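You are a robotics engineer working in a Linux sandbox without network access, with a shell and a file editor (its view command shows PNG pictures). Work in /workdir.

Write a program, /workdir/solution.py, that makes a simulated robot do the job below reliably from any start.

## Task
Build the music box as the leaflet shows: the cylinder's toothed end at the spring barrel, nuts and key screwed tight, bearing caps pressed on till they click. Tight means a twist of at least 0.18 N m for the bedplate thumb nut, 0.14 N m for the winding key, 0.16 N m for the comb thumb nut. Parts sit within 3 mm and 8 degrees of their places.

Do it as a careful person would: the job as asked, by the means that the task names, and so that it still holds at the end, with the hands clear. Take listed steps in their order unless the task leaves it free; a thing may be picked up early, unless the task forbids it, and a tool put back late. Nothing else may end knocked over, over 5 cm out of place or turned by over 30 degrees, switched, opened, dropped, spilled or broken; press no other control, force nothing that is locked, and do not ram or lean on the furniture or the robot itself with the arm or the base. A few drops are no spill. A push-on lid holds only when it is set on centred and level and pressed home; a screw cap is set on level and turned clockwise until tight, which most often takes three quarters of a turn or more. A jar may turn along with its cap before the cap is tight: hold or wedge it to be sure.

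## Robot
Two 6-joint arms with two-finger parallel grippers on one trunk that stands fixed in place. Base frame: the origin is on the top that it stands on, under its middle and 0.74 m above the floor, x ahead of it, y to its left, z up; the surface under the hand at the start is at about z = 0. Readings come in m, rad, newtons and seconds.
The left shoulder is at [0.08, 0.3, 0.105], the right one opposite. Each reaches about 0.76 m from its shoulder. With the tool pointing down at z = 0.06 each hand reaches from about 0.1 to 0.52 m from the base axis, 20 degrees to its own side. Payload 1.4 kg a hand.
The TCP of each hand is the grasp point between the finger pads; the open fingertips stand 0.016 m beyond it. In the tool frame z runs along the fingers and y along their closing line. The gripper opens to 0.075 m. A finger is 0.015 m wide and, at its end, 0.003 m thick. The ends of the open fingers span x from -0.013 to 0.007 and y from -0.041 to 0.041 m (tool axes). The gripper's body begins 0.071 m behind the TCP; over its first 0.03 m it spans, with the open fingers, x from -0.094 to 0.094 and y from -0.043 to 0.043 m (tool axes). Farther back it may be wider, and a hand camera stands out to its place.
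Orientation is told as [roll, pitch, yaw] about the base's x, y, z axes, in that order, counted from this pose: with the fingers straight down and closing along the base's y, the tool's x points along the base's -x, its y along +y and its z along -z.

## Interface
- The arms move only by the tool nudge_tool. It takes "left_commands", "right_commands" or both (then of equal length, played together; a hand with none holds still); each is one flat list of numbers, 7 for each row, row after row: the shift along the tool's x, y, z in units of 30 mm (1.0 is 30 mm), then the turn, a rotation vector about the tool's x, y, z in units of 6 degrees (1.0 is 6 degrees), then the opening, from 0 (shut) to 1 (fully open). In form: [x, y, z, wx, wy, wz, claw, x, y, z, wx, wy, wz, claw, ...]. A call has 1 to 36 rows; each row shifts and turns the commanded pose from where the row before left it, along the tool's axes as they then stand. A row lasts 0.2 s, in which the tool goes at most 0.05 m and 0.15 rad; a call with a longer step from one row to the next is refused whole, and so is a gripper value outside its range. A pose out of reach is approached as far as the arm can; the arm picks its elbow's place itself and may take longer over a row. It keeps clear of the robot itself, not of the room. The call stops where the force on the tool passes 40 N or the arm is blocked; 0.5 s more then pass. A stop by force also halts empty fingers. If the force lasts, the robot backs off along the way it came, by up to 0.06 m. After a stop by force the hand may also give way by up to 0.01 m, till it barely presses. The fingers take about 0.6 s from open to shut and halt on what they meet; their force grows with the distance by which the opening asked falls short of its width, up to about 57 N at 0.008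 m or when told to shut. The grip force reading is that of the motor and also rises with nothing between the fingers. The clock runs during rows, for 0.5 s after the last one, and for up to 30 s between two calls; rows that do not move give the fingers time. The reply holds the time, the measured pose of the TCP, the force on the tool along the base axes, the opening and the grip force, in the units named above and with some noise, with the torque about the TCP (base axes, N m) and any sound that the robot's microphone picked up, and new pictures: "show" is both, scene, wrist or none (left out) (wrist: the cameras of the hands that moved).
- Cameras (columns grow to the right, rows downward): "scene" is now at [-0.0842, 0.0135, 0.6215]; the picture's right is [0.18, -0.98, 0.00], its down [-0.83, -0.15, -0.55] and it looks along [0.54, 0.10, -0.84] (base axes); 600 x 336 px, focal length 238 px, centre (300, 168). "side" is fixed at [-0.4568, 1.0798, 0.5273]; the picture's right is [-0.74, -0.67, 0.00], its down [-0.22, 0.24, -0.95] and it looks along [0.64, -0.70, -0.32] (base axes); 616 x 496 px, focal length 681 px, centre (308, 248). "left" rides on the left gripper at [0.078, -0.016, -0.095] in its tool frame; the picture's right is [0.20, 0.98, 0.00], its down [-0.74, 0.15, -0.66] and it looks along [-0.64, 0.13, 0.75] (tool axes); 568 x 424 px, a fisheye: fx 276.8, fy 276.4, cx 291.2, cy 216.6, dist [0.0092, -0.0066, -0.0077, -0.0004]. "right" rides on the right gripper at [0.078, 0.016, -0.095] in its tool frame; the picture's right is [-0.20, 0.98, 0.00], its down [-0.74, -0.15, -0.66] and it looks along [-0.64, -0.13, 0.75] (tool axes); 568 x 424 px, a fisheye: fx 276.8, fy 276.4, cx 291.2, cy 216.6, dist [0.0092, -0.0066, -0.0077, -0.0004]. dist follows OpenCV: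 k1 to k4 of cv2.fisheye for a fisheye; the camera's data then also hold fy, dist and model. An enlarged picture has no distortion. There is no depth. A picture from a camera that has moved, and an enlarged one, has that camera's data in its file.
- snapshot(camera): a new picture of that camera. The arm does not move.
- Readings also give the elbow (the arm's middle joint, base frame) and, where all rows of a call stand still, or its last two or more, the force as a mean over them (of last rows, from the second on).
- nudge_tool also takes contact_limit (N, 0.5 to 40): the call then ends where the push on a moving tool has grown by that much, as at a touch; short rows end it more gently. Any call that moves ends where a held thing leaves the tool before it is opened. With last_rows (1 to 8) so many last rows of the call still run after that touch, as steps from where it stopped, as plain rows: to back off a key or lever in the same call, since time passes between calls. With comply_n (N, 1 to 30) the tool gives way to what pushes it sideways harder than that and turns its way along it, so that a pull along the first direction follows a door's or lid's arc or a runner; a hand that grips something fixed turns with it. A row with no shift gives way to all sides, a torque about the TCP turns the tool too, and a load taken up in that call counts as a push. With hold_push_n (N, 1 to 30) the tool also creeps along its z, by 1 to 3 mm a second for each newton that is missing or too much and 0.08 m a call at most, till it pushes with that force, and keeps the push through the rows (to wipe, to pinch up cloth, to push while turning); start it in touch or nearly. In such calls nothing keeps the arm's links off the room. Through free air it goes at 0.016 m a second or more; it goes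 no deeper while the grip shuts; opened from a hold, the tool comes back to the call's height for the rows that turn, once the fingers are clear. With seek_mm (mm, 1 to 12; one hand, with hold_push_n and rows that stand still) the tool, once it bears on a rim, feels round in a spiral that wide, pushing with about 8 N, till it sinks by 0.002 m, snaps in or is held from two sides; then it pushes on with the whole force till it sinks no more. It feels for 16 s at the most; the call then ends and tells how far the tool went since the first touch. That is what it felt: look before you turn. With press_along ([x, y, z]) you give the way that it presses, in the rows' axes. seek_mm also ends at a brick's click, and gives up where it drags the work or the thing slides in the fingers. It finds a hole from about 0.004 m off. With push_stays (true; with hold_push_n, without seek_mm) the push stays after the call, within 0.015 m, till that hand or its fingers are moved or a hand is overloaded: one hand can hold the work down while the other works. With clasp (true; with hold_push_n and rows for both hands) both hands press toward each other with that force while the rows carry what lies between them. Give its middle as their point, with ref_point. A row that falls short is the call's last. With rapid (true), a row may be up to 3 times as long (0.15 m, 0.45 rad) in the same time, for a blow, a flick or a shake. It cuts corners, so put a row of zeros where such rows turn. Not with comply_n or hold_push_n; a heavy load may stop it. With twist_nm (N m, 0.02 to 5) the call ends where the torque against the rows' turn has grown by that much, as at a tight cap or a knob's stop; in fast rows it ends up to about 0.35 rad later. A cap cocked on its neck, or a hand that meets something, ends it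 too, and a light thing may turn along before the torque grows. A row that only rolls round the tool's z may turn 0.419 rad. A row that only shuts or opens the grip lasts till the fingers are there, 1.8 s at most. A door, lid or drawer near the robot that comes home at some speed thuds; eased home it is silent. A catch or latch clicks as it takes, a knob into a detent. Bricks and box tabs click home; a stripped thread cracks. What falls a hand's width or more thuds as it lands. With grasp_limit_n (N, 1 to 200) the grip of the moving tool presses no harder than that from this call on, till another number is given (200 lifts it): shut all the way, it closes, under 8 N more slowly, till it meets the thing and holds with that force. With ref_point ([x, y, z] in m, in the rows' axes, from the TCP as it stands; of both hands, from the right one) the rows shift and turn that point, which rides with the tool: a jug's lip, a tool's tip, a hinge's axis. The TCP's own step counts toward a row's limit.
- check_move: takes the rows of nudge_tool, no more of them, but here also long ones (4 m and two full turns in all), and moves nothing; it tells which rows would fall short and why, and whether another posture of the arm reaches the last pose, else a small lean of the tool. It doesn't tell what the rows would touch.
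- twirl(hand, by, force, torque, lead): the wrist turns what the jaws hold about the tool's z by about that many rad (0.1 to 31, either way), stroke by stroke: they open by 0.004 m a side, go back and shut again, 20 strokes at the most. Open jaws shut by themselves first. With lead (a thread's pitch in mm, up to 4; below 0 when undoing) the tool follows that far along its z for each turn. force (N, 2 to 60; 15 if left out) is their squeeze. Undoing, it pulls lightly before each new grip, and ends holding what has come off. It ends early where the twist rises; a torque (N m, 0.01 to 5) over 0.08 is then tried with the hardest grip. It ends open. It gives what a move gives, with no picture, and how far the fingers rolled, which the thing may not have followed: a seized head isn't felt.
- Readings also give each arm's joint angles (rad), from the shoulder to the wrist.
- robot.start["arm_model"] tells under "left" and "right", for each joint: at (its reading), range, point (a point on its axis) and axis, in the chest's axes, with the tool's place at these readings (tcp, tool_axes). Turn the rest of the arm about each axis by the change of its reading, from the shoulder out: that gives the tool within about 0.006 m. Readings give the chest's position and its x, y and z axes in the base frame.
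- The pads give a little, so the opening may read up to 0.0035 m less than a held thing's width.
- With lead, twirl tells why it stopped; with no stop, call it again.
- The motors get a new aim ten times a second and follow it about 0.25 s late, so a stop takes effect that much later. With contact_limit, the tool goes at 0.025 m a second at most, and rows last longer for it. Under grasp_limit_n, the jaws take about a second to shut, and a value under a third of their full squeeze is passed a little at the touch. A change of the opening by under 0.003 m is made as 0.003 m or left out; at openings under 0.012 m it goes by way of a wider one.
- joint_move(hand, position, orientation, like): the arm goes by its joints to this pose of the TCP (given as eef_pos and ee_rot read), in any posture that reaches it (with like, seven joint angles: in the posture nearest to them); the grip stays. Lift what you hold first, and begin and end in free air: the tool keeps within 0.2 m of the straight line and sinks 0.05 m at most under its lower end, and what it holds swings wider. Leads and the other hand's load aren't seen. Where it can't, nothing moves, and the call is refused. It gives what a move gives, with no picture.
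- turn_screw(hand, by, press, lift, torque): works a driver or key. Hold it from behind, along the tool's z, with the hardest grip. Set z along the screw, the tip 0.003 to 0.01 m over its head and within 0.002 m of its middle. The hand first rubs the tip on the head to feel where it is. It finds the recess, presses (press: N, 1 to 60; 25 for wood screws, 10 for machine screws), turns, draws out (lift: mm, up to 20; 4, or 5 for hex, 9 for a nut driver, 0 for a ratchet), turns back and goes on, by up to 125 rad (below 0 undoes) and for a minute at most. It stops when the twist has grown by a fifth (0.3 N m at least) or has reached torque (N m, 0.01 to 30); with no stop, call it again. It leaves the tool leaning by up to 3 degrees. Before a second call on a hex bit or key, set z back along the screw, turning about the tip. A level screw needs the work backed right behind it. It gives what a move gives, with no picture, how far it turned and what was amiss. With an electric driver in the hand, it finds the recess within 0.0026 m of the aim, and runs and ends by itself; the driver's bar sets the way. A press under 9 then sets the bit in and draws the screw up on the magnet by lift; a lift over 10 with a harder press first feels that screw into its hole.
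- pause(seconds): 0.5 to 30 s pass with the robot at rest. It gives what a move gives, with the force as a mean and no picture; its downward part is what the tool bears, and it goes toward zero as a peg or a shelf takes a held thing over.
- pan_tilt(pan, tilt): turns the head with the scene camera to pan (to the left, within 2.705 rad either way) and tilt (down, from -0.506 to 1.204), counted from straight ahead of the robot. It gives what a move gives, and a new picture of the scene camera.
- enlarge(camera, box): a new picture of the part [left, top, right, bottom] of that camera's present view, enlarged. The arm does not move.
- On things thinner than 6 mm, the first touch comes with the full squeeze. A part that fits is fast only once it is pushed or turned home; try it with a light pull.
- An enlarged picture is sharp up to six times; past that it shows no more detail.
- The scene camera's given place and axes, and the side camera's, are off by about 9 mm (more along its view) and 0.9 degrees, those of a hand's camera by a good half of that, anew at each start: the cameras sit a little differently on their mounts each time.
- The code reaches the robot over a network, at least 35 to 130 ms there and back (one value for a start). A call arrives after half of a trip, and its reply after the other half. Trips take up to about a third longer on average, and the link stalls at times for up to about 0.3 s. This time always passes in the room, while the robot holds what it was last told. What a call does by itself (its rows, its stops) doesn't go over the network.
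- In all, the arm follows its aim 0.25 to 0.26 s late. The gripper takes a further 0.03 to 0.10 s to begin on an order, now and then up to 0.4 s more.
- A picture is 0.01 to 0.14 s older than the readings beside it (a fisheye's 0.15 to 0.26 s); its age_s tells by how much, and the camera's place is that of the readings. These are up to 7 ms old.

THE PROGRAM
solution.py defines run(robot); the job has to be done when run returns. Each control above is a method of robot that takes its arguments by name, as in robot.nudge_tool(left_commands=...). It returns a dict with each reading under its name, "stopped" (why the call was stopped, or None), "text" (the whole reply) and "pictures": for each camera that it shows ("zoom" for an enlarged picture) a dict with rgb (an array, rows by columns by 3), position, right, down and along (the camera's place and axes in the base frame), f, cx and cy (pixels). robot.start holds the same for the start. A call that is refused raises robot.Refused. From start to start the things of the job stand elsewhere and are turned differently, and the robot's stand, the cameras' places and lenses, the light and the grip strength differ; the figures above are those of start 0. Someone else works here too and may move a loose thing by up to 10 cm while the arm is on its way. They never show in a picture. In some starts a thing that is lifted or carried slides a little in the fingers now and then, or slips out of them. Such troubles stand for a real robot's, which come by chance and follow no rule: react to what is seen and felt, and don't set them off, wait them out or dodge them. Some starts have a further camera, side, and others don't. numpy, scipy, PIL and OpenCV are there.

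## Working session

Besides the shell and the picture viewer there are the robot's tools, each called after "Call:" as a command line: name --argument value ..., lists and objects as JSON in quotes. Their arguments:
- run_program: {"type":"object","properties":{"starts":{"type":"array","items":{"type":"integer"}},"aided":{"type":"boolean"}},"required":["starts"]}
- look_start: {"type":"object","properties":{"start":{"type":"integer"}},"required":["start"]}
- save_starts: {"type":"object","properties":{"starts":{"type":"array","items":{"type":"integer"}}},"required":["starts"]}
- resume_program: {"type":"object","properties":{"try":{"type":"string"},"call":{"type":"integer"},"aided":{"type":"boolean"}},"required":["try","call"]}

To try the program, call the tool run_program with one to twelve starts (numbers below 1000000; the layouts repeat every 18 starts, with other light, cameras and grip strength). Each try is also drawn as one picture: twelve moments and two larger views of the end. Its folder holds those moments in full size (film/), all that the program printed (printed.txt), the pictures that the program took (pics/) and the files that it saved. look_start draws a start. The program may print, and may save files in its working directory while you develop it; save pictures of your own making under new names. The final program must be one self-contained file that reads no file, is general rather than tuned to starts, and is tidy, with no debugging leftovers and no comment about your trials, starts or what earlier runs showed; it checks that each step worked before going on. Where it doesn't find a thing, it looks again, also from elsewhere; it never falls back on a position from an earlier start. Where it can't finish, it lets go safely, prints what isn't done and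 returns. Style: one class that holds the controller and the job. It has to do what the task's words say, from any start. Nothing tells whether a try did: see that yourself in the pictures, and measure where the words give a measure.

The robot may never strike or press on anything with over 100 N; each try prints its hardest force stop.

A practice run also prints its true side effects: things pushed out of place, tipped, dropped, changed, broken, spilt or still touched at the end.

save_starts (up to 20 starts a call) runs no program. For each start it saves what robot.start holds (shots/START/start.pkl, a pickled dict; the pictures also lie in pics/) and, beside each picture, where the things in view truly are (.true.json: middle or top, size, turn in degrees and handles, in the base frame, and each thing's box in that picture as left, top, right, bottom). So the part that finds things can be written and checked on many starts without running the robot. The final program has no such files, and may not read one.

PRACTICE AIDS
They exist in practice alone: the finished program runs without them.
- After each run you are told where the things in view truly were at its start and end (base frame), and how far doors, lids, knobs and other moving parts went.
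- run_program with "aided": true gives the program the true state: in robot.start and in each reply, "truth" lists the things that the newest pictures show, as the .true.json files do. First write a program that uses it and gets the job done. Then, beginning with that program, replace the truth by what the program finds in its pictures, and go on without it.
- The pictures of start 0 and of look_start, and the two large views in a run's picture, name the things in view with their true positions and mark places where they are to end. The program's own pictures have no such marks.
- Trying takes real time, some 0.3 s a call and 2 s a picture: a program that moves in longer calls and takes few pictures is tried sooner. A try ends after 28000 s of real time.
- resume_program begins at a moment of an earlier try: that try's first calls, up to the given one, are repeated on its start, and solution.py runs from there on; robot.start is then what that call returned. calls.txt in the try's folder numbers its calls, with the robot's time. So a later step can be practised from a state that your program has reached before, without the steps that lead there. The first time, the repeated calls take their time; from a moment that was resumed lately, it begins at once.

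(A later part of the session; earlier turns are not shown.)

```bash
cd /workdir; cat src/60_see.py
```

```text
    # ------------------------------------------------------------------------------------------------ seeing

    def zoom(self, eye, point, grain=0.0002):
        """An enlarged view around a point of the room, with about grain metres to a pixel there."""
        view, seen = eye.view, apply(inv(self.camera(eye)), point)
        half = view.size / 2 if eye is self.head else np.full(2, view.size[0] / 2)
        half = half / np.clip(np.linalg.norm(seen) / grain / view.focus[0], 1.6, 6)
        middle = np.clip(project(view, seen), half, view.size - half)
        reply = self.call('enlarge', camera=eye.name, box=[float(v) for v in (*(middle - half), *(middle + half))])
        return make_view(reply['pictures']['zoom'])

    def blur(self, eye, thing):
        """How far a thing may be from where a camera expects it."""
        H = self.expect(eye, thing)[1][:3]
        return np.sqrt(np.trace(H @ self.doubt @ H.T))

    def cover(self, eye, thing):
        """The solids that may hide a thing from a camera, in that camera's frame."""
        back = inv(self.camera(eye))
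        pieces = [placed(other.model, back @ self.place_of(other)) for other in self.things
                  if other is not thing and other.state != 'lost' and (other is not self.base or thing.state == 'loose')
                  and np.linalg.norm(self.place_of(other)[:3, 3] - self.place_of(thing)[:3, 3])
                  < other.model.radius + thing.model.radius + 0.05]
        return join(*pieces).solids + self.robot_solids(eye)

    def robot_solids(self, eye):
        """The robot's hands and links, in a camera's frame. A hand's own fingers also spoil the edges in front of them."""
        back, solids = inv(self.camera(eye)), []
        for arm in self.arms.values():
            hand = placed(hand_model(round(self.width(arm) / MM)), back @ self.tool(arm)).solids
            joints = apply(back, forward(arm.name, arm.q)[1]) / MM
            links = [hull(np.vstack([a + LINK, b + LINK])).solids[0] for a, b in zip(joints[:3], joints[1:4])]
            if arm is eye:
                fingers = [apply(inv(self.mount(arm)), piece * MM) / MM for piece in hand_corners(self.width(arm) / MM)[:4]]
                hand, links = [hull(np.vstack([piece, 0.8 * piece])).solids[0] for piece in fingers] + hand[4:-1], links[:2]
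            solids += hand + links
        return solids

    def search_fit(self, piece, view, seen, doubt, cover):
        """Fits a shape whose outline may lie many pixels from where it is expected."""
        reach = 3 * pixel_doubt(visible_edges(piece, seen, view, cover), doubt)[1].max(initial=0)
        best = fit_pose(piece, [view], seen, doubt, cover, reaches=(7, 4, 3, 2))
        if reach < 7 or best.share > 0.85:
            return best
        twists = np.random.default_rng(0).multivariate_normal(np.zeros(6), doubt, min(int(reach), 24))
        slid = [slide_search(piece, nudged(seen, twist), view, min(reach, 40), cover) for twist in [np.zeros(6), *twists]]
        for _, start in sorted(slid, key=lambda pair: -pair[0])[:10]:
            fit = fit_pose(piece, [view], seen, doubt, cover, start, (8, 6, 4, 3, 2))
            best = max(best, fit, key=lambda fit: fit.share - 0.01 * fit.surprise ** 2)
            if best.share > 0.85:
                break
        return best

    def measure(self, eye, thing, close=None, least=0.5):
        """Fits a thing (None: the fingers) in the camera's last picture, and in the enlarged one if that is given,
        and learns from it. False if it is not there."""
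        seen, H = self.expect(eye, thing)
        piece = finger_edges(self.width(eye) / MM) if thing is None else thing.model
        cover = () if thing is None else self.cover(eye, thing)
        size = 0.04 if thing is None else thing.model.radius
        noise = spread([0.00015] * 3, [0.001 + 0.0002 / size] * 3)
        noise[:3, :3] += np.outer(*[inv(seen)[:3, 3] * (0.001 + 0.00005 / size)] * 2)
        doubt = H @ self.doubt @ H.T + noise
        fit = self.search_fit(piece, close if eye is self.head else eye.view, seen, doubt, cover)
        if close is not None:
            fit = fit_pose(piece, [eye.view, close], seen, doubt, cover, fit.pose, (9, 6, 4, 3, 2))
        if fit.share < least * (thing.plain if thing else 1) or fit.count < 20 or fit.surprise > 7:
            return False
        self.learn(eye, thing, fit, noise)
        return True

    def colours(self, eye, view):
        """The view's colours as they differ from the table's."""
        if view.tones is None:
            tones = np.log(cv2.GaussianBlur(np.asarray(view.rgb, np.float32), (0, 0), 0.7) + 4)
            view.tones = np.dstack([tones[..., 0] - tones[..., 1], tones[..., 2] - tones[..., 1], tones[..., 1]])
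        if eye.name not in self.table_colour:
            points = apply(inv(self.camera(eye)), TABLE[40:130:2, 60:340:2].reshape(-1, 3))
            tones = pick_colours(view.tones, project(view, points[in_picture(view, points)]))
            self.table_colour[eye.name] = np.median(tones[np.argsort(tones @ [1, 0.3, 0])[:len(tones) // 3]], axis=0)
        return view.tones - np.float32(self.table_colour[eye.name])

    def likeness(self, eye, view, colour, ground='table'):
        """How likely each pixel is to have a colour, where the usual one is that of the ground."""
        if (colour, ground) not in view.likeness:
            own, bare = (np.exp(-0.5 * np.square((self.colours(eye, view) - middle) / sigma).sum(-1))
                         for middle, sigma in np.float32([COLOURS[colour], COLOURS[ground]]))
            view.likeness[colour, ground] = own / (own + (0.03 if colour == ground else 2 * bare + 0.01))
        return view.likeness[colour, ground]

    def overlap(self, eye, view, thing, seen, cover, ground='table'):
        """How well a thing's silhouette at seen agrees with the patch of its colour, and how much of it is bare ground.
        Steel has the colour of much else, so on the table it also has to stand alone."""
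        model, centre = thing.model, inv(seen)[:3, 3]
        pixels = project(view, apply(seen, model.points))
        margin = 0.2 * np.ptp(pixels, axis=0).min()
        grid = np.stack(np.meshgrid(*np.linspace(pixels.min(0) - margin, pixels.max(0) + margin, 44).T), -1).reshape(-1, 2)
        sights = rays(view, grid) * (np.linalg.norm(centre) + model.radius)
        inside = hidden(model.solids, apply(inv(seen), sights), centre, 0)
        shown = in_picture(view, sights, 1) & ~hidden(cover, unit(sights) * np.linalg.norm(centre), np.zeros(3), 0)
        own, bare = (pick_colours(self.likeness(eye, view, colour, ground), grid) * shown for colour in (thing.colour, ground))
        spill = own[~inside].sum() * (4 if 'bell' in thing.kind else 1)
        agreement = own[inside].sum() / ((inside & shown).sum() + spill + 0.3 * (inside & ~shown).sum() + 1)
        if 'steel' in thing.colour and ground == 'table':
            agreement *= min(1, bare[~inside].sum() / (0.87 * (shown & ~inside).sum() + 1)) ** 2
        return agreement, bare[inside].sum() / max(1, inside.sum())

    def wrong_way(self, eye, view, thing, seen):
        """Whether a cylinder shows its black disc at the other end; its outline is nearly the same both ways."""
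        if thing.kind != 'cylinder':
            return False
        points = np.vstack([spin(0, np.arange(16) * np.pi / 8) @ [side * x, radius, 0]
                            for side in (1, -1) for x, radius in ((0.0565, 0.013), (0.053, 0.02), (0.0495, 0.017))])
        shown = ~hidden(thing.model.solids, points, inv(seen)[:3, 3], 0) & in_picture(view, apply(seen, points))
        blue = pick_colours(self.colours(eye, view), project(view, apply(seen, points)))[:, 1]
        return (shown * np.sign(points[:, 0])) @ np.clip(blue + 0.1, -0.3, 0.3) < 0

    def try_spot(self, eye, view, thing, spot, rest, floor):
        """The best fit of a thing that lies on a floor at about spot, with its quality."""
        back, model, fold = inv(self.camera(eye)), thing.model, folds(thing, rest)
        middle = apply(rest, model.middle) * [1, 1, 0]
        grain = np.linalg.norm(apply(back, spot)) / view.focus[0]
        blur = float(np.clip(round(max(0.0015, 0.02 * model.radius) / grain), 1, 4))
        count = int(2 * np.pi * model.radius / (3 * blur * grain * fold)) + 1
        starts = [back @ pose(turn(Z * yaw), [*spot[:2], floor.height]) @ shifted(rest, -middle)
                  for yaw in np.arange(count) * 2 * np.pi / fold / count]
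        cover = [s for s in self.known_solids(eye, [thing]) if hidden([s], apply(back, spot)[None], np.zeros(3), model.radius)[0]]
        slid = [slide_search(model, M, view, min(0.008 + 0.4 * model.radius, 0.05) / grain, cover, blur) for M in starts]
        starts = [start for _, start in sorted(slid, key=lambda s: -s[0])[:3]]
        if fold == 1:
            starts.append(slide_search(model, starts[0] @ reversal(thing, rest), view, 0.03 / grain, cover, blur)[1])
        places = [(self.laid_down(eye, thing, start, floor), floor.rough) for start in starts]
        for M, _ in places[:len(places) * thing.fallen]:
            propped = self.propped(eye, thing, M)
            if np.abs(gap(M, propped)).max() > 0.003:
                places.append((self.camera(eye) @ slide_search(model, back @ propped, view, 0.015 / grain, cover, blur)[1], ROUGH))
        axes = adjoint(pose(rest[:3, :3].T))

        def fitted(M, rough):
            doubt = axes @ spread(0.005, 0.005, 0.003 + 0.02 * rough, [0.03 + rough] * 2, 0.15) @ axes.T + spread([0] * 5, thing.wobble)
            reaches = (5 * int(blur) + 4,) * 2 * bool(rough) + (3 * int(blur) + 2, 4, 3, 2)
            return self.rate(eye, view, thing, fit_pose(model, [view], back @ M, doubt, cover, reaches=reaches), cover, floor, rough)

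        best = max(itertools.starmap(fitted, places), key=lambda fit: fit.merit)
        flat = fitted(self.laid_down(eye, thing, best.pose, floor), floor.rough) if best.rough > floor.rough else best
        return flat if flat.merit > 0.93 * best.merit else best

    def rate(self, eye, view, thing, fit, cover, floor, rough):
        """Gives a fit its quality, which tells whether the thing is there, and its merit, which tells how it lies."""
        fit.floor, fit.rough = floor, rough
        fit.quality = fit.share * self.overlap(eye, view, thing, fit.pose, cover, floor.colour)[0] * (fit.count > 15)
        fit.quality *= 0.5 if self.wrong_way(eye, view, thing, fit.pose) else 1 / thing.plain if (self.camera(eye) @ fit.pose)[2, 2] > 0.5 else 1
        fit.merit = fit.quality * (np.sqrt(fit.count * fit.share) if thing.fallen else 1)
        return fit

    def propped(self, eye, thing, M):
        """The pose in which a thing that is seen at about M would lie on the other things, on the same line of sight."""
        origin, middle = self.camera(eye)[:3, 3], apply(M, thing.model.middle)
        offsets = apply(M, thing.model.points) - middle
        solids = join(*[placed(piece.model, piece.place) for piece in self.world([thing])[2:]]).solids
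        for _ in range(3):
            heights = (tops(solids, middle + offsets) - offsets[:, 2] - SLOPES @ offsets.T).max(1)
            middle = origin + (middle - origin) * (heights.min() - origin[2]) / (middle - origin)[2]
        return pose(turn(np.cross(SLOPES[heights.argmin()], Z)) @ M[:3, :3], middle) @ pose(p=-thing.model.middle)

    def laid_down(self, eye, thing, seen, floor):
        """The pose in which a thing rests on a floor on the line of sight through seen."""
        C = self.camera(eye)
        M, sight = resting(thing, C @ seen, floor.height), C[:3, :3] @ seen[:3, 3]
        return pose(M[:3, :3], C[:3, 3] + sight * (M[2, 3] - C[2, 3]) / sight[2])

    def floors(self, things):
        """The faces on which things may lie, each with the cells that it covers: the table and, for what has fallen,
        the tops of the box. rough tells how far a thing may be tipped there."""
        floors = [Record(height=0.0, colour='table', rough=0.0, cells=self.table_top() > 0)]
        for host in (self.base, self.bedplate):
            if any(thing.fallen for thing in things) and host.state == ('loose' if host is self.base else 'fitted'):
                M, slab = self.place_of(host), host.model.solids[0]
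                top = M[2, 3] + slab[2, 3]
                cells = clearance([slab], apply(inv(M), TABLE + Z * (top - 0.002))) < 0.001
                floors[-1].cells &= ~cells
                floors.append(Record(height=top, colour=host.colour, rough=ROUGH, cells=cells))
        return floors

    def known_solids(self, eye, without=()):
        """The robot and all that has been found, in a camera's frame."""
        back = inv(self.camera(eye))
        return join(*[placed(piece.model, back @ piece.place) for piece in self.world(without)]).solids + self.robot_solids(eye)

    def peaks(self, eye, view, floor, values, size, least):
        """The places over a floor, best first, at which a view has a patch of high values that nothing known accounts for."""
        cells = TABLE + (floor.height + 0.011) * Z
        seen = apply(inv(self.camera(eye)), cells)
        amount = np.float32(pick_colours(values, project(view, seen)) * in_picture(view, seen, 2))
        if floor.height:
            amount *= cv2.dilate(floor.cells.astype(np.uint8), np.ones((5, 5)))
        some, margin = amount > 0.1, 0.003 if floor.height else 0.012 if eye is self.head else 0.005
        amount[some] *= ~hidden(self.known_solids(eye), seen[some], np.zeros(3), margin)
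        middle, around = (cv2.GaussianBlur(amount, (0, 0), share * size / CELL) for share in (0.3, 1.2))
        amount = (middle - 1.4 * around) * floor.cells
        best = (amount == cv2.dilate(amount, np.ones((7, 7)))) & (amount > least)
        return cells[best][np.argsort(-amount[best])]

    def table_top(self):
        """Which cells lie in reach, and well within the outline of all the bare table that has been seen."""
        bare = cv2.morphologyEx((self.table_map > 0.6).astype(np.uint8), cv2.MORPH_OPEN, np.ones((9, 9)))
        if bare.any():
            bare = cv2.erode(cv2.fillConvexPoly(bare, cv2.convexHull(cv2.findNonZero(bare)), 1), np.ones((5, 5)))
        return bare * (np.min([np.linalg.norm(TABLE - arm_foot(hand), axis=-1) for hand in SIDE], axis=0) < 0.7)

    def sighting(self, eye, view, thing, floor, near=None):
        """The best fit of a thing where a view shows its colour: at the likeliest places, or at the one by near."""
        size = np.prod(np.ptp(thing.model.points, axis=0)) ** (1 / 3)
        spots = self.peaks(eye, view, floor, self.likeness(eye, view, thing.colour, floor.colour), size, 0.06)
        spots = spots[:3] if near is None else spots[np.linalg.norm(spots - near, axis=1) < thing.model.radius + 0.005][:1]
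        fits = [self.try_spot(eye, view, thing, spot, rest, floor) for spot in spots for rest in rests_of(thing)]
        return max(fits, key=lambda fit: fit.merit, default=Record(quality=0.0))

    def note_found(self, eye, thing, fit):
        M = self.camera(eye) @ fit.pose if fit.rough else self.laid_down(eye, thing, fit.pose, fit.floor)
        self.put(thing, M, 0.03, 0.2, level=(0.0003 + 0.04 * fit.rough, 0.003 + fit.rough))
        self.learn(eye, thing, fit, spread([0.001] * 3, [0.01 + 0.001 / thing.model.radius] * 3))

    def in_sight(self, eye, thing):
        """Whether a camera's last picture should show a thing well."""
        seen = apply(inv(self.camera(eye)), self.middle(thing)[None])
        cover = self.robot_solids(eye) if thing is self.base else self.known_solids(eye, [thing])
        return (in_picture(eye.view, seen, 25)[0] and (eye is self.head or np.linalg.norm(seen) < 0.45)
                and not hidden(cover, seen, np.zeros(3), 0.01)[0])

    def recheck(self, eye):
        """Measures the loose things whose place a camera knows only roughly, and gives up those that have gone."""
        for thing in self.things:
            if thing.state == 'loose' and self.in_sight(eye, thing):
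                rough = self.blur(eye, thing) > 0.007 or thing is self.base and eye is self.head
                if not (rough and self.measure(eye, thing, self.zoom(eye, self.middle(thing), 0.0005), 0.6)):
                    if self.overlap(eye, eye.view, thing, self.expect(eye, thing)[0], self.robot_solids(eye))[1] > 0.75:
                        thing.state = 'lost'

    def fit_leaflet(self):
        """Finds where the leaflet stands behind the base."""
        base, cover = self.expect(self.head, self.base)[0], self.robot_solids(self.head)
        for x in range(-180, 181, 40):
            fit = self.search_fit(LEAFLET_SHEET, self.head.view, base @ at(x, 165, -6), spread(0.015, 0.02, 0.004, 0.015, 0.01, 0.04), cover)
            if fit.share > self.leaflet.share and fit.count > 70:
                self.leaflet = Record(pose=inv(base) @ fit.pose, share=fit.share)

    def scan(self, eye):
        """Looks for the lost things in a camera's last picture."""
        seen, bare = apply(inv(self.camera(eye)), TABLE), self.likeness(eye, eye.view, 'table')
        self.table_map = np.maximum(self.table_map, pick_colours(bare, project(eye.view, seen)) * in_picture(eye.view, seen))
        self.recheck(eye)
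        for thing in (self.base, self.bedplate):
            if thing.state == 'lost':
                fit = max([self.sighting(eye, eye.view, thing, floor) for floor in self.floors([thing])], key=lambda fit: fit.quality)
                if fit.quality > GOOD_FIT:
                    self.note_found(eye, thing, fit)
        if self.base.state != 'lost':
            if eye is self.head and self.leaflet.share < 0.8:
                self.fit_leaflet()
            for floor in self.floors(self.lost()):
                lost = [thing for thing in self.lost() if thing is not self.bedplate and (thing.fallen or not floor.height)]
                if lost:
                    self.sort_out(eye, lost, floor)

    def sort_out(self, eye, lost, floor):
        """Enlarges whatever is not accounted for on a floor, and matches it with the lost things."""
        found, odd = [], 1 - self.likeness(eye, eye.view, 'table')
        if floor.height:
            odd = np.max([self.likeness(eye, eye.view, thing.colour, floor.colour) for thing in lost], axis=0)
        for blob in self.peaks(eye, eye.view, floor, odd, 0.022, 0.08 if floor.height else 0.18)[:40]:
            if not any(clearance(solids, blob) < 0.012 for solids, _ in found):
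                close = self.zoom(eye, blob, 0.0005)
                fits = {(thing.kind, thing.tipped): thing for thing in lost}
                fits = {key: self.sighting(eye, close, thing, floor, blob) for key, thing in fits.items()}
                fits = [fits[thing.kind, thing.tipped] for thing in lost]
                fit, thing = max(zip(fits, lost), key=lambda pair: pair[0].quality)
                if fit.quality > GOOD_FIT:
                    found.append((placed(thing.model, self.camera(eye) @ fit.pose).solids, fits))
        qualities = np.reshape([fit.quality for _, fits in found for fit in fits], (-1, len(lost)))
        for row, column in zip(*linear_sum_assignment(qualities ** 2, True)):
            if qualities[row, column] > max(GOOD_FIT, 0.85 * qualities[row].max()):
                self.note_found(eye, lost[column], found[row][1][column])

    def lost(self):
        return [thing for thing in self.things if thing.state == 'lost']

    def look_round(self, point, distances, margin=0.03):
        """Takes pictures of a point from three sides, with the nearer hand if that can, and gives its arm each time."""
        arms = sorted(self.arms.values(), key=lambda arm: np.linalg.norm(point - arm_foot(arm.name)))
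        arm, options = max([(arm, self.viewpoints(arm, point, distances, margin=margin)) for arm in arms],
                           key=lambda pair: min(len(pair[1]), 3))
        self.clear_way(arm)
        arm.opening = 1.0
        for roll in (0, 1.0, -1.0)[:len(options)]:
            if self.travel(arm, min(options, key=lambda option: abs(option[1][5] - roll) + abs(option[1][4]))[0], look=True):
                yield arm

    def looks(self):
        """Takes one picture of the table after another, each from somewhere else, and gives the camera each time."""
        for pans, swings, twists in (((0.55, -0.45), (1.3, 0.6, -0.1), (0,)), ((0.9, 0.05, -0.8), (1.7, 0.9, 0.2, -0.7), (0,)),
                                     ((0.3,), (1.3, 0.6, -0.1, -0.8), (1.5, -1.5))):
            for arm in self.arms.values():
                self.park(arm)
            for pan in pans:
                self.call('pan_tilt', pan=pan, tilt=0.95)
                yield self.head
            for thing in self.lost():
                if thing.fallen and thing.home is not None:
                    yield from self.look_round(self.middle(thing if len(pans) == 2 else self.base) * [1, 1, 0.3], (0.24, 0.3))
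            for arm in self.arms.values():
                self.clear_way(arm)
                for twist, swing in itertools.product(twists, np.multiply(swings, SIDE[arm.name])):
                    arm.opening = 1.0
                    if self.travel(arm, tool_pose(arm_foot(arm.name) + 0.28 * heading(swing) + 0.15 * Z, swing + twist, 0.3), True):
                        yield arm

    def find(self, things):
        """Looks round until none of the things is lost. False if some are not found."""
        looks = self.looks()
        while any(thing.state == 'lost' for thing in things):
            eye = next(looks, None)
            if eye is None:
                return False
            self.scan(eye)
        return True

    def viewpoints(self, arm, point, distances, leans=(-0.3, 0.0, 0.3, 0.55), margin=0.03, rise=0.3):
        """Reachable tool poses, with their joint readings, from which the hand's camera sees point above its fingers."""
        toward = np.arctan2(*(point - arm_foot(arm.name))[1::-1])
        poses = []
        for yaw, lean, far in itertools.product(toward + np.linspace(-1.8, 1.8, 13), leans, distances):
            G = tool_pose(np.zeros(3), yaw, lean)
            poses.append(shifted(G, point - apply(G @ self.mount(arm), unit(np.array([0, -rise, 1])) * far)))
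        poses, world = np.array(poses), self.world()
        joints = self.joints_for(arm, poses)
        return [(G, q) for G, q in zip(poses, joints)
                if G[2, 3] > 0.1 and comfort(arm.name, q) > 0.08 and self.clearances(arm, G, world, FULL_OPENING).min() > margin]

    def calibrate(self, arm):
        """Looks at the largest thing in reach from several sides, until the arm's errors are known."""
        self.clear_way(arm)
        arm.opening = 1.0
        for thing in sorted([thing for thing in self.things if thing.state == 'loose'], key=lambda thing: -thing.model.radius):
            middle = self.middle(thing) * [1, 1, 0.6]
            options = self.viewpoints(arm, middle, (0.26, 0.32, 0.4), margin=0.045)
            if len(options) > 8:
                break
        for roll, pitch in ((0, 0.3), (-1.3, 0), (1.3, 0), (0, -0.3), (0.7, 0.55), (-0.7, 0.55)):
            def cost(option):
                G, q = option
                return abs(q[5] - roll) + abs(q[1:4].sum() - np.pi + pitch) + 8 * np.linalg.norm(G[:3, 3] - middle)
            if options and self.travel(arm, options.pop(int(np.argmin([cost(option) for option in options])))[0], look=True):
                self.measure(arm, None, self.zoom(arm, apply(self.tool(arm), [0, 0, -0.01])) if roll == 0 else None, 0.7)
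                if self.measure(arm, thing, None if thing is self.base else self.zoom(arm, middle, 0.0005), 0.72):
                    self.scan(arm)
```

```bash
cd /workdir; cat src/50_core.py
```

```text
# ---------------------------------------------------------------------------------------------------- the robot


class MusicBoxBuilder:
    """The controller and the job."""

    def __init__(self, robot):
        self.robot, self.reading, self.synced = robot, robot.start, None
        self.snapped = self.box_astray = False
        self.slots, self.errors, self.doubt = {}, np.zeros(0), np.zeros((0, 0))
        self.arms = {hand: self.make_arm(hand) for hand in SIDE}
        self.head = Record(name='scene', view=None, place=camera_pose(robot.start['pictures']['scene']))
        self.believe('scene', spread([0.009] * 3, [0.016] * 3))
        self.things, self.steps, self.failures = make_things(), make_steps(), []
        self.base, self.bedplate = self.things[:2]
        self.leaflet = Record(pose=at(0, 165, -6), share=0.0)
        self.table_colour, self.table_map = {}, np.zeros(TABLE.shape[:2])

    def make_arm(self, hand):
        G = read_pose(self.reading, hand)
        arm = Record(name=hand, q=read_joints(self.reading, hand), aim=G, opening=1.0, held=None, view=None, lag=np.zeros(6),
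                     trim=np.zeros((2, 6)), sag=np.zeros(6), push=0.0, mount=inv(G) @ camera_pose(self.reading['pictures'][hand]))
        for part, doubt in ARM_DOUBTS.items():
            self.believe((hand, part), doubt)
        self.believe((hand, 'slack'), spread(SLACK))
        return arm

    # ------------------------------------------------------------------------------------------------ the filter
    # It holds six numbers each for an arm's joint offsets, its foot, its camera's mount and its passing slack, for
    # the scene camera's mount, and for how far each thing lies from where it was first taken to be.

    def believe(self, key, covariance):
        """Starts an entry of the filter afresh."""
        if key not in self.slots:
            self.slots[key] = slice(len(self.errors), len(self.errors) + 6)
            self.errors, self.doubt = np.pad(self.errors, (0, 6)), np.pad(self.doubt, (0, 6))
        slot = self.slots[key]
        self.errors[slot] = self.doubt[slot, :] = self.doubt[:, slot] = 0
        self.doubt[slot, slot] = covariance

    def unsettle(self, key, covariance):
        self.doubt[self.slots[key], self.slots[key]] += covariance

    def error(self, *key):
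        return self.errors[self.slots[key if len(key) > 1 else key[0]]]

    def offsets(self, arm):
        return self.error(arm.name, 'joints') + self.error(arm.name, 'slack') - arm.lag

    def tool(self, arm, q=None):
        """Where the tool truly is, now or at the joint readings q."""
        q = arm.q if q is None else q
        return nudged(np.eye(4), self.error(arm.name, 'foot')) @ forward(arm.name, q + self.offsets(arm))[0]

    def joints_for(self, arm, G):
        return inverse(arm.name, inv(nudged(np.eye(4), self.error(arm.name, 'foot'))) @ G) - self.offsets(arm)

    def mount(self, arm):
        return nudged(arm.mount, self.error(arm.name, 'mount'))

    def camera(self, eye):
        return nudged(eye.place, self.error('scene')) if eye is self.head else self.tool(eye) @ self.mount(eye)

    def place_of(self, thing):
        """Where a thing is. Its home is given in its host's frame: the room, another thing or the camera of a hand."""
        own = nudged(thing.home, self.error(thing.name))
        if thing.host is None:
            return own
        return (self.camera(thing.host) if thing.state == 'held' else self.place_of(thing.host)) @ own

    def in_hand(self, arm):
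        return inv(self.tool(arm)) @ self.place_of(arm.held)

    def expect(self, eye, thing):
        """The pose in which a camera should see a thing (None: its own fingers), and how each error would change it."""
        H = np.zeros((6, len(self.errors)))
        seen = inv(self.mount(eye)) if thing is None else inv(self.camera(eye)) @ self.place_of(thing)
        carrier = thing
        while carrier is not None and carrier is not eye:
            H[:, self.slots[carrier.name]] = adjoint(inv(self.place_of(thing)) @ self.place_of(carrier))
            carrier = carrier.host
        if carrier is None:
            H[:, self.slots['scene' if eye is self.head else (eye.name, 'mount')]] = -adjoint(inv(seen))
        if carrier is None and thing is not None and eye is not self.head:
            joints = -adjoint(inv(self.mount(eye) @ seen)) @ jacobian(eye.name, eye.q + self.offsets(eye))
            H[:, self.slots[eye.name, 'joints']] = H[:, self.slots[eye.name, 'slack']] = joints
            H[:, self.slots[eye.name, 'foot']] = -adjoint(inv(self.place_of(thing)))
        return seen, H

    def learn(self, eye, thing, fit, noise):
        """Takes a fitted pose into the filter."""
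        before = self.errors.copy()
        for _ in range(3):
            seen, H = self.expect(eye, thing)
            gain = self.doubt @ H.T @ np.linalg.inv(np.eye(6) + fit.information @ (H @ self.doubt @ H.T + noise))
            self.errors = before + gain @ (fit.information @ (gap(seen, fit.pose) + H @ (self.errors - before)) + fit.pull)
        self.doubt -= gain @ fit.information @ H @ self.doubt
        self.doubt = (self.doubt + self.doubt.T) / 2

    def put(self, thing, M, shift, swing, host=None, level=(0.0003, 0.003)):
        """Notes that a thing rests at about M, on the table or on its host."""
        axes = adjoint(pose(M[:3, :3].T))
        thing.host, thing.home, thing.state = host, M, 'loose' if host is None else 'fitted'
        rocking = spread([0] * 5, thing.wobble * (M[2, 2] < 0.5))
        self.believe(thing.name, axes @ spread(shift, shift, level[0], level[1], level[1], swing) @ axes.T + rocking)

    # ------------------------------------------------------------------------------------------------ calls

    def call(self, name, **arguments):
        reply = getattr(self.robot, name)(**arguments)
        if 'left_eef_pos' in reply:
            self.reading = reply
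            for arm in self.arms.values():
                self.follow(arm, read_joints(reply, arm.name))
            self.listen(reply['text'].partition('heard:')[2].split('\n')[0])
        for eye in (self.head, *self.arms.values()):
            if eye.name in reply.get('pictures', {}):
                eye.view = make_view(reply['pictures'][eye.name])
                eye.place = camera_pose(reply['pictures'][eye.name])
        return reply

    def listen(self, sounds):
        """A snap is a cap going home. A pop is one coming loose again: the one that is held, or else the nearest."""
        self.snapped |= 'snap' in sounds
        pressed = [step for step in self.steps if step.click and step.done]
        if 'pop' in sounds and pressed and not any(arm.held and arm.held.kind == 'cap' for arm in self.arms.values()):
            hands = np.array([self.tool(arm)[:3, 3] for arm in self.arms.values()])
            step = min(pressed, key=lambda step: np.linalg.norm(hands - self.middle(step.thing), axis=1).min())
            self.put(step.thing, self.place_of(step.thing), 0.002, 0.05, level=(0.002, 0.05))
            step.done = False

    def follow(self, arm, q):
        """Keeps the play in the gears and the passing slack in step with the readings."""
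        step = q - arm.q
        arm.q, arm.lag = q, np.clip(arm.lag + step, -BACKLASH, BACKLASH)
        kept = np.exp(-np.linalg.norm(step) / 0.4 - 0.15 * (np.abs(step) > 0.002))
        slot = self.slots[arm.name, 'slack']
        self.errors[slot] *= kept
        self.doubt[slot, :] *= kept[:, None]
        self.doubt[:, slot] *= kept
        self.doubt[slot, slot] += spread(SLACK * np.sqrt(1 - kept ** 2))

    def resync(self, arm):
        """Makes the commanded pose known by setting it to the reading; that of the other arm is then no longer known.
        If it is refused, the next move goes by the reading."""
        hand, arm.aim, arm.sag, self.synced = arm.name, read_pose(self.reading, arm.name), np.zeros(6), None
        try:
            self.call('joint_move', hand=hand, position=list(self.reading[hand + '_eef_pos']),
                      orientation=list(self.reading[hand + '_ee_rot']), like=list(self.reading[hand + '_joint angles']))
            self.synced = arm
        except self.robot.Refused:
            pass

    def rows(self, arm, aims):
        numbers = []
        for before, aim in zip([arm.aim, *aims], aims):
            numbers += [*map(float, gap(before, aim) / ROW_UNITS), float(arm.opening)]
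        return numbers

    def play(self, arm, aims, look=False, **options):
        """Runs the commanded poses, one a row. False if the arm was stopped or fell short."""
        aims = list(aims) + list(aims[-1:] or [arm.aim]) * (3 if look or not aims else 0)
        for first in range(0, len(aims), 36):
            part = aims[first:first + 36]
            reply = self.call('nudge_tool', show='wrist' if look and first + 36 >= len(aims) else 'none',
                              **{arm.name + '_commands': self.rows(arm, part)}, **options)
            arm.aim = part[-1]
            if reply['stopped'] or 'out of reach' in reply['text']:
                self.resync(arm)
                if look:
                    self.call('snapshot', camera=arm.name)
                return False
        return True

    # ------------------------------------------------------------------------------------------------ moving

    def friction(self, arm, q):
        """How far each joint's aim has to lead it for it to turn forward (first row) and backward (second row)."""
        _, points, _ = forward(arm.name, q)
        reach = (points[2:4] - points[1]) @ heading(q[0])
        load = abs(reach @ [12.0, 21.0])
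        ahead = np.array([6.5, 3 + 1.5 * load, 14, 13, 13.5, 14])
        behind = np.array([6.5, 3 + 3.1 * load, 20.5, 14, 14, 14])
        return np.array([ahead, -behind]) * 1e-3 + arm.trim

    def sag(self, arm, q):
        """How far each joint's aim has to lead it to bear what the hand holds, or to press it down."""
        if not arm.held:
            return np.zeros(6)
        G, points, axes = forward(arm.name, q)
        centre = apply(G @ self.in_hand(arm), arm.held.model.middle)
        return np.cross(axes, centre - points)[:, 2] * (arm.held.weight - arm.push) / STIFFNESS

    def drive(self, arm, route, pace=1.0, look=False, free=True, **options):
        """Takes the joints through the readings in route, leading each one by its friction and its load. Moves that
        are free of contact correct that lead."""
        if not (len(route) and np.isfinite(route).all()):
            if look:
                self.play(arm, [], look)
            return False
        if self.synced is not arm:
            self.resync(arm)
        lead, q, aims = inverse(arm.name, arm.aim) - arm.q - arm.sag, arm.q, [arm.aim]
        start, way = arm.q, np.zeros(6)
        for goal in route:
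            moving = np.abs(goal - q) > 5e-4
            way = np.where(moving, np.sign(goal - q), way)
            lead, arm.sag = np.where(moving, np.where(way > 0, *self.friction(arm, goal)), lead), self.sag(arm, goal)
            aims.append(forward(arm.name, np.clip(goal + lead + arm.sag, JOINT_LOW, JOINT_HIGH))[0])
            q = goal
        done = self.play(arm, paced(aims, pace), look, **options)
        if done and free and self.synced is arm:
            short = np.clip(q - arm.q, -0.012, 0.012) * (way != 0)
            moved = np.abs(arm.q - start) > 0.001
            arm.trim += short * np.where(np.array([way > 0, way < 0]), np.where(moved, 0.6, 1.0), 0.15)
            arm.trim = arm.trim.clip(-0.03, 0.03)
        return done

    def settle(self, arm, goal, point=np.zeros(3), within=(0.001, 0.001, 0.001, 0.015, 0.015, 0.015), tries=5):
        """Brings the tool to goal, moving as few joints as will do. point rides with the tool and is what has to be
        within the given bounds, along and about the axes of the room. Gives what is left, in units of those bounds."""
        end = self.joints_for(arm, goal)
        if joint_room(end) < -0.02 or np.abs(end - arm.q).max() > 0.4:
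            return np.inf
        left = np.inf
        for attempt in range(tries + 1):
            G = self.tool(arm)
            frame = adjoint(pose(G[:3, :3], -G[:3, :3] @ point)) / np.array(within)[:, None]
            miss, J = frame @ gap(G, goal), frame @ jacobian(arm.name, arm.q)
            before, left = left, np.abs(miss).max()
            if not 1 < left < max(BLOCKED, 0.7 * before) or attempt == tries:
                break
            change = fewest_joints(J, miss)
            if not self.drive(arm, [arm.q + change if np.abs(change).max() < 0.1 else self.joints_for(arm, goal)], 0.4):
                break
        return left

    def line_to(self, arm, goal):
        """Joint readings along the straight way to goal, as far as it is in reach."""
        start = self.tool(arm)
        step, swing = goal[:3, 3] - start[:3, 3], turn_vector(goal[:3, :3] @ start[:3, :3].T)
        count = int(max(np.linalg.norm(step) / 0.012, np.linalg.norm(swing) / 0.1)) + 1
        route = [self.joints_for(arm, pose(turn(swing * k / count) @ start[:3, :3], start[:3, 3] + step * k / count))
                 for k in range(1, count + 1)]
        return list(itertools.takewhile(lambda q: joint_room(q) > -0.03, route))

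    def within_reach(self, arm, G):
        """G, drawn in or pushed out as far as the arm needs."""
        out = unit((G[:3, 3] - arm_foot(arm.name)) * [1, 1, 0])
        options = shifted(G, np.outer(sorted(np.arange(-45, 46, 3) * MM, key=abs), out))
        return options[np.argmax(np.minimum(comfort(arm.name, self.joints_for(arm, options)), 0.02))]

    def route(self, arm, end):
        """Joint readings that lead to end, clear of everything; none if there is no way. It starts from the direct swing
        of the joints, and raises, shifts and tips the hand no more than it must. Near its ends it settles for less room."""
        count, world = 2 * int(np.abs(end - arm.q).max() / 0.12) + 2, self.world()
        ends, ease = np.array([(0, 0, 0, 0), (count, 0, 0, 0)]), min(0.02, *comfort(arm.name, np.array([arm.q, end]))) - 0.02
        over = np.array([[self.clearances(arm, shifted(self.tool(arm, q), 0.012 * k * Z), world) for k in range(8)] for q in (arm.q, end)])

        def joints(node):
            q = arm.q + (end - arm.q) * node[0] / count
            G, out = self.tool(arm, q), heading(q[0])
            return self.joints_for(arm, pose(turn(np.cross(out, Z) * 0.1 * node[3]) @ G[:3, :3],
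                                             G[:3, 3] + 0.012 * node[1] * Z + 0.015 * node[2] * out))

        def free(care, node):
            q, away = joints(node), np.abs(node - ends).max(1).astype(int)
            least = np.min([care * ROUTE_ROOM, *[rooms[0] - 0.002 + 0.6 * care * (rooms[k] - rooms[0]).clip(0)
                                                 for rooms, k in zip(over, away) if k < len(rooms)]], axis=0)
            return comfort(arm.name, q) > ease and (self.clearances(arm, self.tool(arm, q), world) > least).all()

        for care, stride in ((1, 1), (1, 3), (0.4, 1), (0.4, 3)):
            way = lattice_way(*ends, functools.partial(free, care), stride)
            if len(way):
                return [joints(node) for node in taut(way, functools.partial(free, care))]
        return []

    def travel(self, arm, goal, look=False):
        end = self.joints_for(arm, goal)
        return joint_room(end) > -0.02 and self.drive(arm, self.route(arm, end), 0.6 if arm.held else 1.0, look)

    def grip(self, arm, width, look=False, **options):
        """Opens or shuts the fingers to width."""
        arm.opening = float(np.clip(width / FULL_OPENING, 0, 1))
        self.play(arm, [arm.aim] * 2, look, **options)

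    def width(self, arm):
        return self.reading[arm.name + '_grip_width']

    def park(self, arm, swing=1.2):
        goal = tool_pose(arm_foot(arm.name) + 0.3 * heading(swing * SIDE[arm.name]) + 0.15 * Z, swing * SIDE[arm.name], 0.2)
        if np.linalg.norm(gap(self.tool(arm), goal)[:3]) > 0.05:
            self.travel(arm, goal)

    # ------------------------------------------------------------------------------------------------ keeping clear

    def world(self, without=()):
        """The solids and the surface points of what the hand must not touch."""
        pieces = [Record(place=np.eye(4), model=FIXTURES)]
        if self.base.state != 'lost':
            pieces.append(Record(place=self.place_of(self.base) @ self.leaflet.pose, model=LEAFLET))
        pieces += [Record(place=self.place_of(thing), model=thing.model) for thing in self.things
                   if thing.state in ('loose', 'fitted') and not any(thing is other for other in without)]
        return pieces

    def clearances(self, arm, G, world, width=None):
        """The least distances of the hand at G, with what it holds, from the things in world and from the table."""
        width = self.width(arm) if arm.held else arm.opening * FULL_OPENING if width is None else width
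        movers = [(G, hand_model(round(width / MM)))] + ([(G @ self.in_hand(arm), arm.held.model)] if arm.held else [])
        return np.array([min(distance(model, M, piece.model, piece.place) for M, model in movers for piece in world),
                         min(apply(M, model.points)[:, 2].min() for M, model in movers)])
```

```bash
cd /workdir; cat src/35_models.py; cat dev/g2.py; cat dev/h4.py
```

```text
# ---------------------------------------------------------------------------------------------------- models
# Each part is drawn as it sits in the box: x to the right, y away from the robot, z up from its underside.


def stud(x, y, radius, z0, z1, count=8):
    return placed(join(rod(radius, z0, z1 - 1.2, count, luma=0.1), rim(radius - 0.5, z1, 10, 0.5, crease=0)), at(x, y))


def base_shape(long=144.2, wide=94.2, top=23.0, edge=4.0, stud_y=-57.0, stud_r=3.1, stud_top=42.3, left=-62.0, middle=0.0,
               right=56.0, post_y=67.0, post_r=5.75, shoulder=69.0, pin_r=2.45, pin_top=97.5):
    post = join(rod(post_r, top, shoulder - 1, 10), rim(post_r, shoulder, 12, 1.0, crease=0),
                rod(pin_r, shoulder, pin_top - 1.5, 8, luma=0.3), rim(pin_r, pin_top, 6, 1.5, crease=0))
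    return join(box((-long, -wide, 0), (long, wide, top), (60, 40, 3), edge, foot=0.3),
                *[stud(x, stud_y, stud_r, top, stud_top) for x in (-100, 100)],
                *[placed(post, at(x, post_y)) for x in (left, middle, right)])


def bedplate_shape(wide=53.0, top=5.0, hole_y=-37.0, hole_r=3.7, block_x=50.0, block_near=-48.1, block_far=-26.0,
                   block_top=27.9, stud_x=37.0, stud_r=2.5, stud_top=51.9, arbor_x=-101.0, arbor_y=27.0, arbor_r=3.5,
                   thread_r=3.0, arbor_top=42.0, post_x=66.0, post_y=13.0, post_thick=4.9, post_wide=14.0, post_top=45.0,
                   slot=4.8, floor=25.2, pocket_x=101.0, pocket_y=27.0, pocket_out=14.5, pocket_in=11.7, pocket_top=13.0):
    faint = dict(rounding=0.6, outline=0.5, crease=0.2, foot=0.3)
    post = join(box((-post_thick, -post_wide, top), (post_thick, post_wide, floor), (2, 5, 5), **faint),
                *[box((-post_thick, y0, floor), (post_thick, y1, post_top), (3, 3, 5), **faint)
                  for y0, y1 in ((-post_wide, -slot), (slot, post_wide))])
    wall = box((pocket_in, -pocket_out, top), (pocket_out, pocket_out, pocket_top), (0, 7, 0), 0.3, 0.5, 0.2, 0.3)
    return join(box((-126, -wide, 0), (126, wide, top), (60, 26, 0), crease=1, foot=0),
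                box((-block_x, block_near, top), (block_x, block_far, block_top), (20, 6, 5), **faint),
                *[placed(rim(hole_r, top, 14, hole=True), at(100 * side, hole_y)) for side in (-1, 1)],
                *[stud(stud_x * side, hole_y, stud_r, block_top, stud_top) for side in (-1, 1)],
                *[placed(post, at(post_x * side, post_y)) for side in (-1, 1)],
                placed(rod(arbor_r, top, 29, 5, 0.5), at(arbor_x, arbor_y)), stud(arbor_x, arbor_y, thread_r, 29, arbor_top, 5),
                *[placed(wall, at(pocket_x, pocket_y, 0, k * np.pi / 2)) for k in range(4)])


def nut_shape(radius=11.53, neck=7.0, hole=2.75, under=7.0, top=18.0, bevel=0.6, mouth=0.6, rib=0.35, foot=0.5):
    return join(lathe((hole, top), (hole, mouth, 1, 0.7), (hole + mouth, 0, 1, 0.4), (neck - foot, 0, 0.5, 0.7), (neck, foot, 0.5, 0.4),
                      (neck, under, 0, 0.5), (radius - bevel, under, 0.7, 0.4), (radius, under + bevel, 0.7, 0.4),
                      (radius, top - bevel, 1, 0.4), (radius - bevel, top, 1, 0.7),
                      (hole + mouth, top, 1, 0.4), (hole, top - mouth, 1, 0.7), (hole, 0)),
                rod(radius + rib, under + bevel, top - bevel, 4, 0.5), rod(neck, foot, under, 4, 0.7))


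def cylinder_shape(drum=15.0, gear_r=19.5, gear_in=-50.0, gear_out=-56.0, disc_r=18.5, disc_in=50.0, disc_out=56.0,
                   collar_r=7.0, collar=59.5, axle_r=4.0, end=70.4):
    wheels = [join(rod(r, z0, z1, 1, 0.5), rim(r, z1, 24, 0.4, weight, weight), rim(r, z0, 24, 0.4, weight, weight, -1))
              for r, z0, z1, weight in ((gear_r, gear_out, gear_in, 0.4), (disc_r, disc_in, disc_out, 1.0))]
    axle = join(rod(collar_r, disc_out, collar, 2), rim(collar_r, collar, 12, 0.3, crease=0.3), rod(axle_r, collar, end, 4),
                rim(axle_r, end, 12, 0.5, crease=0))
    return placed(join(rod(drum, gear_in, disc_in, 30, 0.6), *wheels, axle, placed(axle, pose(DOWN))), pose(turn(Y * np.pi / 2)))


def cap_shape(thick=8.4, long=17.47, top=15.0, waist=6.05, edge=2.0, skirt_thick=8.75, skirt_long=17.57, hem=1.6, wall=3.2):
    corners = np.array([(1, 1, 0), (-1, 1, 0), (-1, -1, 0), (1, -1, 0), (1, 1, 0)]) * [skirt_thick - wall, skirt_long - wall, 0]
    return join(box((-thick, -long, waist), (thick, long, top), (8, 14, 4), edge, foot=0.5),
                box((-skirt_thick, -skirt_long, 0), (skirt_thick, skirt_long, waist), (8, 14, 5), hem),
                *[line(a, b, -Z, -a - b, 1, 1, count=count) for a, b, count in zip(corners, corners[1:], (7, 16, 7, 16))])


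def comb_shape(long=50.0, near=-11.0, far=11.0, top=12.0, hole_x=37.0, hole=3.1, teeth_x=48.5, tips=33.0, teeth_top=2.0):
    return join(box((-long, near, 0), (long, far, top), (30, 8, 2), 0.4, crease=0.7, foot=0.15),
                box((-teeth_x, far, 0), (teeth_x, tips, teeth_top), (16, 5, 0), 0, 0.3, 0, 0),
                *[placed(rim(hole, top, 16, hole=True), at(hole_x * side)) for side in (-1, 1)])


def governor_shape(half=11.0, top=30.0, pin=2.0, pin_top=47.3, edge=1.2):
    return join(box((-half, -half, 0), (half, half, top), (12, 12, 12), edge, crease=0.3, foot=0.5),
                rod(pin, top, pin_top - pin, 8), rim(pin, pin_top, 10, 0.9 * pin, crease=0))


def barrel_shape(radius=22.03, top=24.0, hole=4.03, bevel=0.6, mouth=0.6, foot=0.4):
    return join(lathe((0, 0), (radius - foot, 0, 0.4, 0), (radius, foot, 0.4, 0), (radius, top - bevel, 1, 0.4),
                      (radius - bevel, top, 1, 0.4), (hole + mouth, top, 1, 0.4), (hole, top - mouth, 1, 1), (hole, 0)),
                rod(radius, foot, top - bevel, 6))


def fan_shape(hub=6.5, top=14.0, hole=2.35, span=20.0, thick=1.0, tall=7.0, level=7.0, bevel=0.6, mouth=0.6, edge=0.3):
    blade = box((hub - 1, -thick, level - tall), (span, thick, level + tall), (10, 0, 8), edge)
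    return join(lathe((0, 0), (hub - 0.4, 0, 0.5, 0), (hub, 0.4, 0.5, 0), (hub, top - bevel, 1, 0.7), (hub - bevel, top, 1, 0.3),
                      (hole + mouth, top, 1, 0.3), (hole, top - mouth, 1, 1), (hole, 0)),
                rod(hub, 0.4, top - bevel, 5), blade, placed(blade, at(yaw=np.pi)))


def key_shape(hub=7.08, neck=13.8, crown=24.0, hole=3.3, root=5.3, span=21.0, thick=2.2, under=12.0, top=27.9, edge=1.7,
              bevel=0.5, cone=1.55, waist=15.3):
    wing = box((root, -thick, under), (span, thick, top), (10, 0, 10), edge)
    edges = lathe((hole, neck), (hole, bevel, 1, 1), (hole + bevel, 0, 1, 0.3), (hub - bevel, 0, 1, 0.5), (hub, bevel, 1, 0.5),
                  (hub, neck - bevel, 0.5, 0.5), (hub - cone, neck, 0, 0), (hub, waist, 0.5, 0.5),
                  (hub, crown - cone, 1, 1), (hub - cone, crown, 1, 1), (0, crown))
    return join(edges, rod(hub, bevel, crown - cone, 10), wing, placed(wing, at(yaw=np.pi)))


def bell_shape(radius, lip=2.0, knob=7.0, top=26.0, hole=2.78, root=16.0, wall=1.6):
    angles = np.linspace(0, np.arccos(knob / radius), 7)
    dome = list(zip(radius * np.cos(angles), lip + (root - lip) * np.sin(angles) / np.sin(angles[-1])))
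    return join(turned(dome, 2, 0.4), rim(radius, 0, 40, 0.5, 0.4, 0, -1), rod(knob, root, top, 4, 0.6),
                lathe((radius, root), (knob, root, 0, 1.5), (knob, top, 2, 2), (hole, top, 1, 1), (hole, 0, 1, 1), (knob, 0, 1, 1), (knob, root)),
                lathe((radius - wall, root), (radius - wall, 0, 1, 1), (radius, 0, 0, 1), (radius, lip)))


def finger_edges(width):
    """The edges of both fingers as the hand's camera sees them, in the tool's frame."""
    pieces = []
    for side in (1, -1):
        outer = [(x, side * (width / 2 + y), z) for x, y, z in ((7, 3.2, 15), (7.14, 7.84, -11.1), (7.37, 24, -50))]
        inner = [(x, side * (width / 2 - 0.39 + (16 - z) * 0.0536), z)
                 for x, z in ((-2.05, 15), (-16.8, 2.5), (-43.3, -28), (7, 14), (7.37, -40))]
        pieces += [line(a, b, X, (0, side, 0.3), count=16) for a, b in zip(outer, outer[1:])]
        pieces += [line(a, b, -side * Y, Z - X, count=12) for a, b in zip(inner[:2], inner[1:3])]
        pieces += [line(*inner[3:], X, -side * Y, crease=0.2, count=16),
                   line((7, side * (width / 2 + 0.6), 16), (7, side * (width / 2 + 1.8), 16), X, Z, 2.0, count=2)]
    return join(*pieces)


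def hand_corners(width):
    """The corners of the hand's convex pieces in the tool's frame: fingertips, fingers, body and camera."""
    levels = [(16, -3, 3.2), (3, -17, 5.7), (-11, -29, 7.9), (-36, -55, 18), (-55, -94, 27), (-71, -94, 35)]
    rings = {side: [[(x, side * (width / 2 + y), z) for x in (back, 7.2) for y in (0, thick)] for z, back, thick in levels]
             for side in (1, -1)}
    pieces = [sum(rings[side][a:b], []) for a, b in ((0, 3), (2, 4), (3, 6)) for side in (1, -1)]
    pieces.append(list(itertools.product((-115, 10), (-50, 50), (-71, -110))))
    pieces.append(list(itertools.product((-90, 0), (-45, 45), (-110, -200))))
    pieces.append([(x, y, z) for x, z in ((68, -118), (80, -92), (96, -100), (112, -122), (88, -144)) for y in (-32, 32)])
    return [np.array(piece, float) for piece in pieces]


"""g2.py seed N..: fake runs with everything tipped"""
exec(open('/workdir/dev/fake.py').read().split("if __name__=='__main__':\n    A=")[0])
seed=int(sys.argv[1])
for n in map(int,sys.argv[2:]):
    t0=time.time(); s=fake(n); g=np.random.default_rng(seed*100+n); how={}
    for t in s.things[2:]:
        if len(t.rests)>1:
            k=g.integers(1,len(t.rests)); m=s.middle(t); upset(t); M=pose(turn(Z*g.uniform(0,7)))@t.rests[k]
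            s.put(t,shifted(M,(m-apply(M,t.model.middle))*[1,1,0]),0.002,0.02); how[t.name]=k
    oldland=s.land
    def land(arm):
        th=arm.held; oldland(arm); up=s.place_of(th)[2,2]
    o=job(s,True); print(n,'%.0fs'%(time.time()-t0),'; '.join('%s(%s)'%(x,how.get(st.thing.name,'')) for x,st in zip(o,s.steps) if len(st.thing.rests)>1),flush=True)
exec(open('/workdir/dev/fake.py').read().split("if __name__")[0].split("\nSTOP")[0]) if False else None
import pickle,numpy as np,time,glob
src=open('/workdir/solution.py').read(); exec(src[:src.index('# ======== dev harness')])
np.set_printoptions(precision=3,suppress=True,linewidth=200)
import sys; sys.modules['__main__'].__dict__.update(globals())
class F(MusicBoxBuilder):
    def __init__(s): pass
    def grip(s,arm,w,**k): arm.opening=0
    def clear_way(s,a): pass
    def drive(s,arm,route,*a,**k):
        print('drive',arm.name,len(route),s.tool(arm,route[-1])[:3,3],s.tool(arm,route[-1])[:3,2]); arm.q=route[-1]; return True
s=F(); vars(s).update(pickle.load(open('/workdir/runs/048_start731/state_622.pkl','rb'))); s.reading=pickle.load(open('/workdir/runs/048_start731/start.pkl','rb'))
th=s.first('comb'); print(th.state,s.middle(th),s.place_of(th)[:3,:3],s.middle(s.first('governor'))); t=time.time(); s.shove(th); print(time.time()-t)
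```

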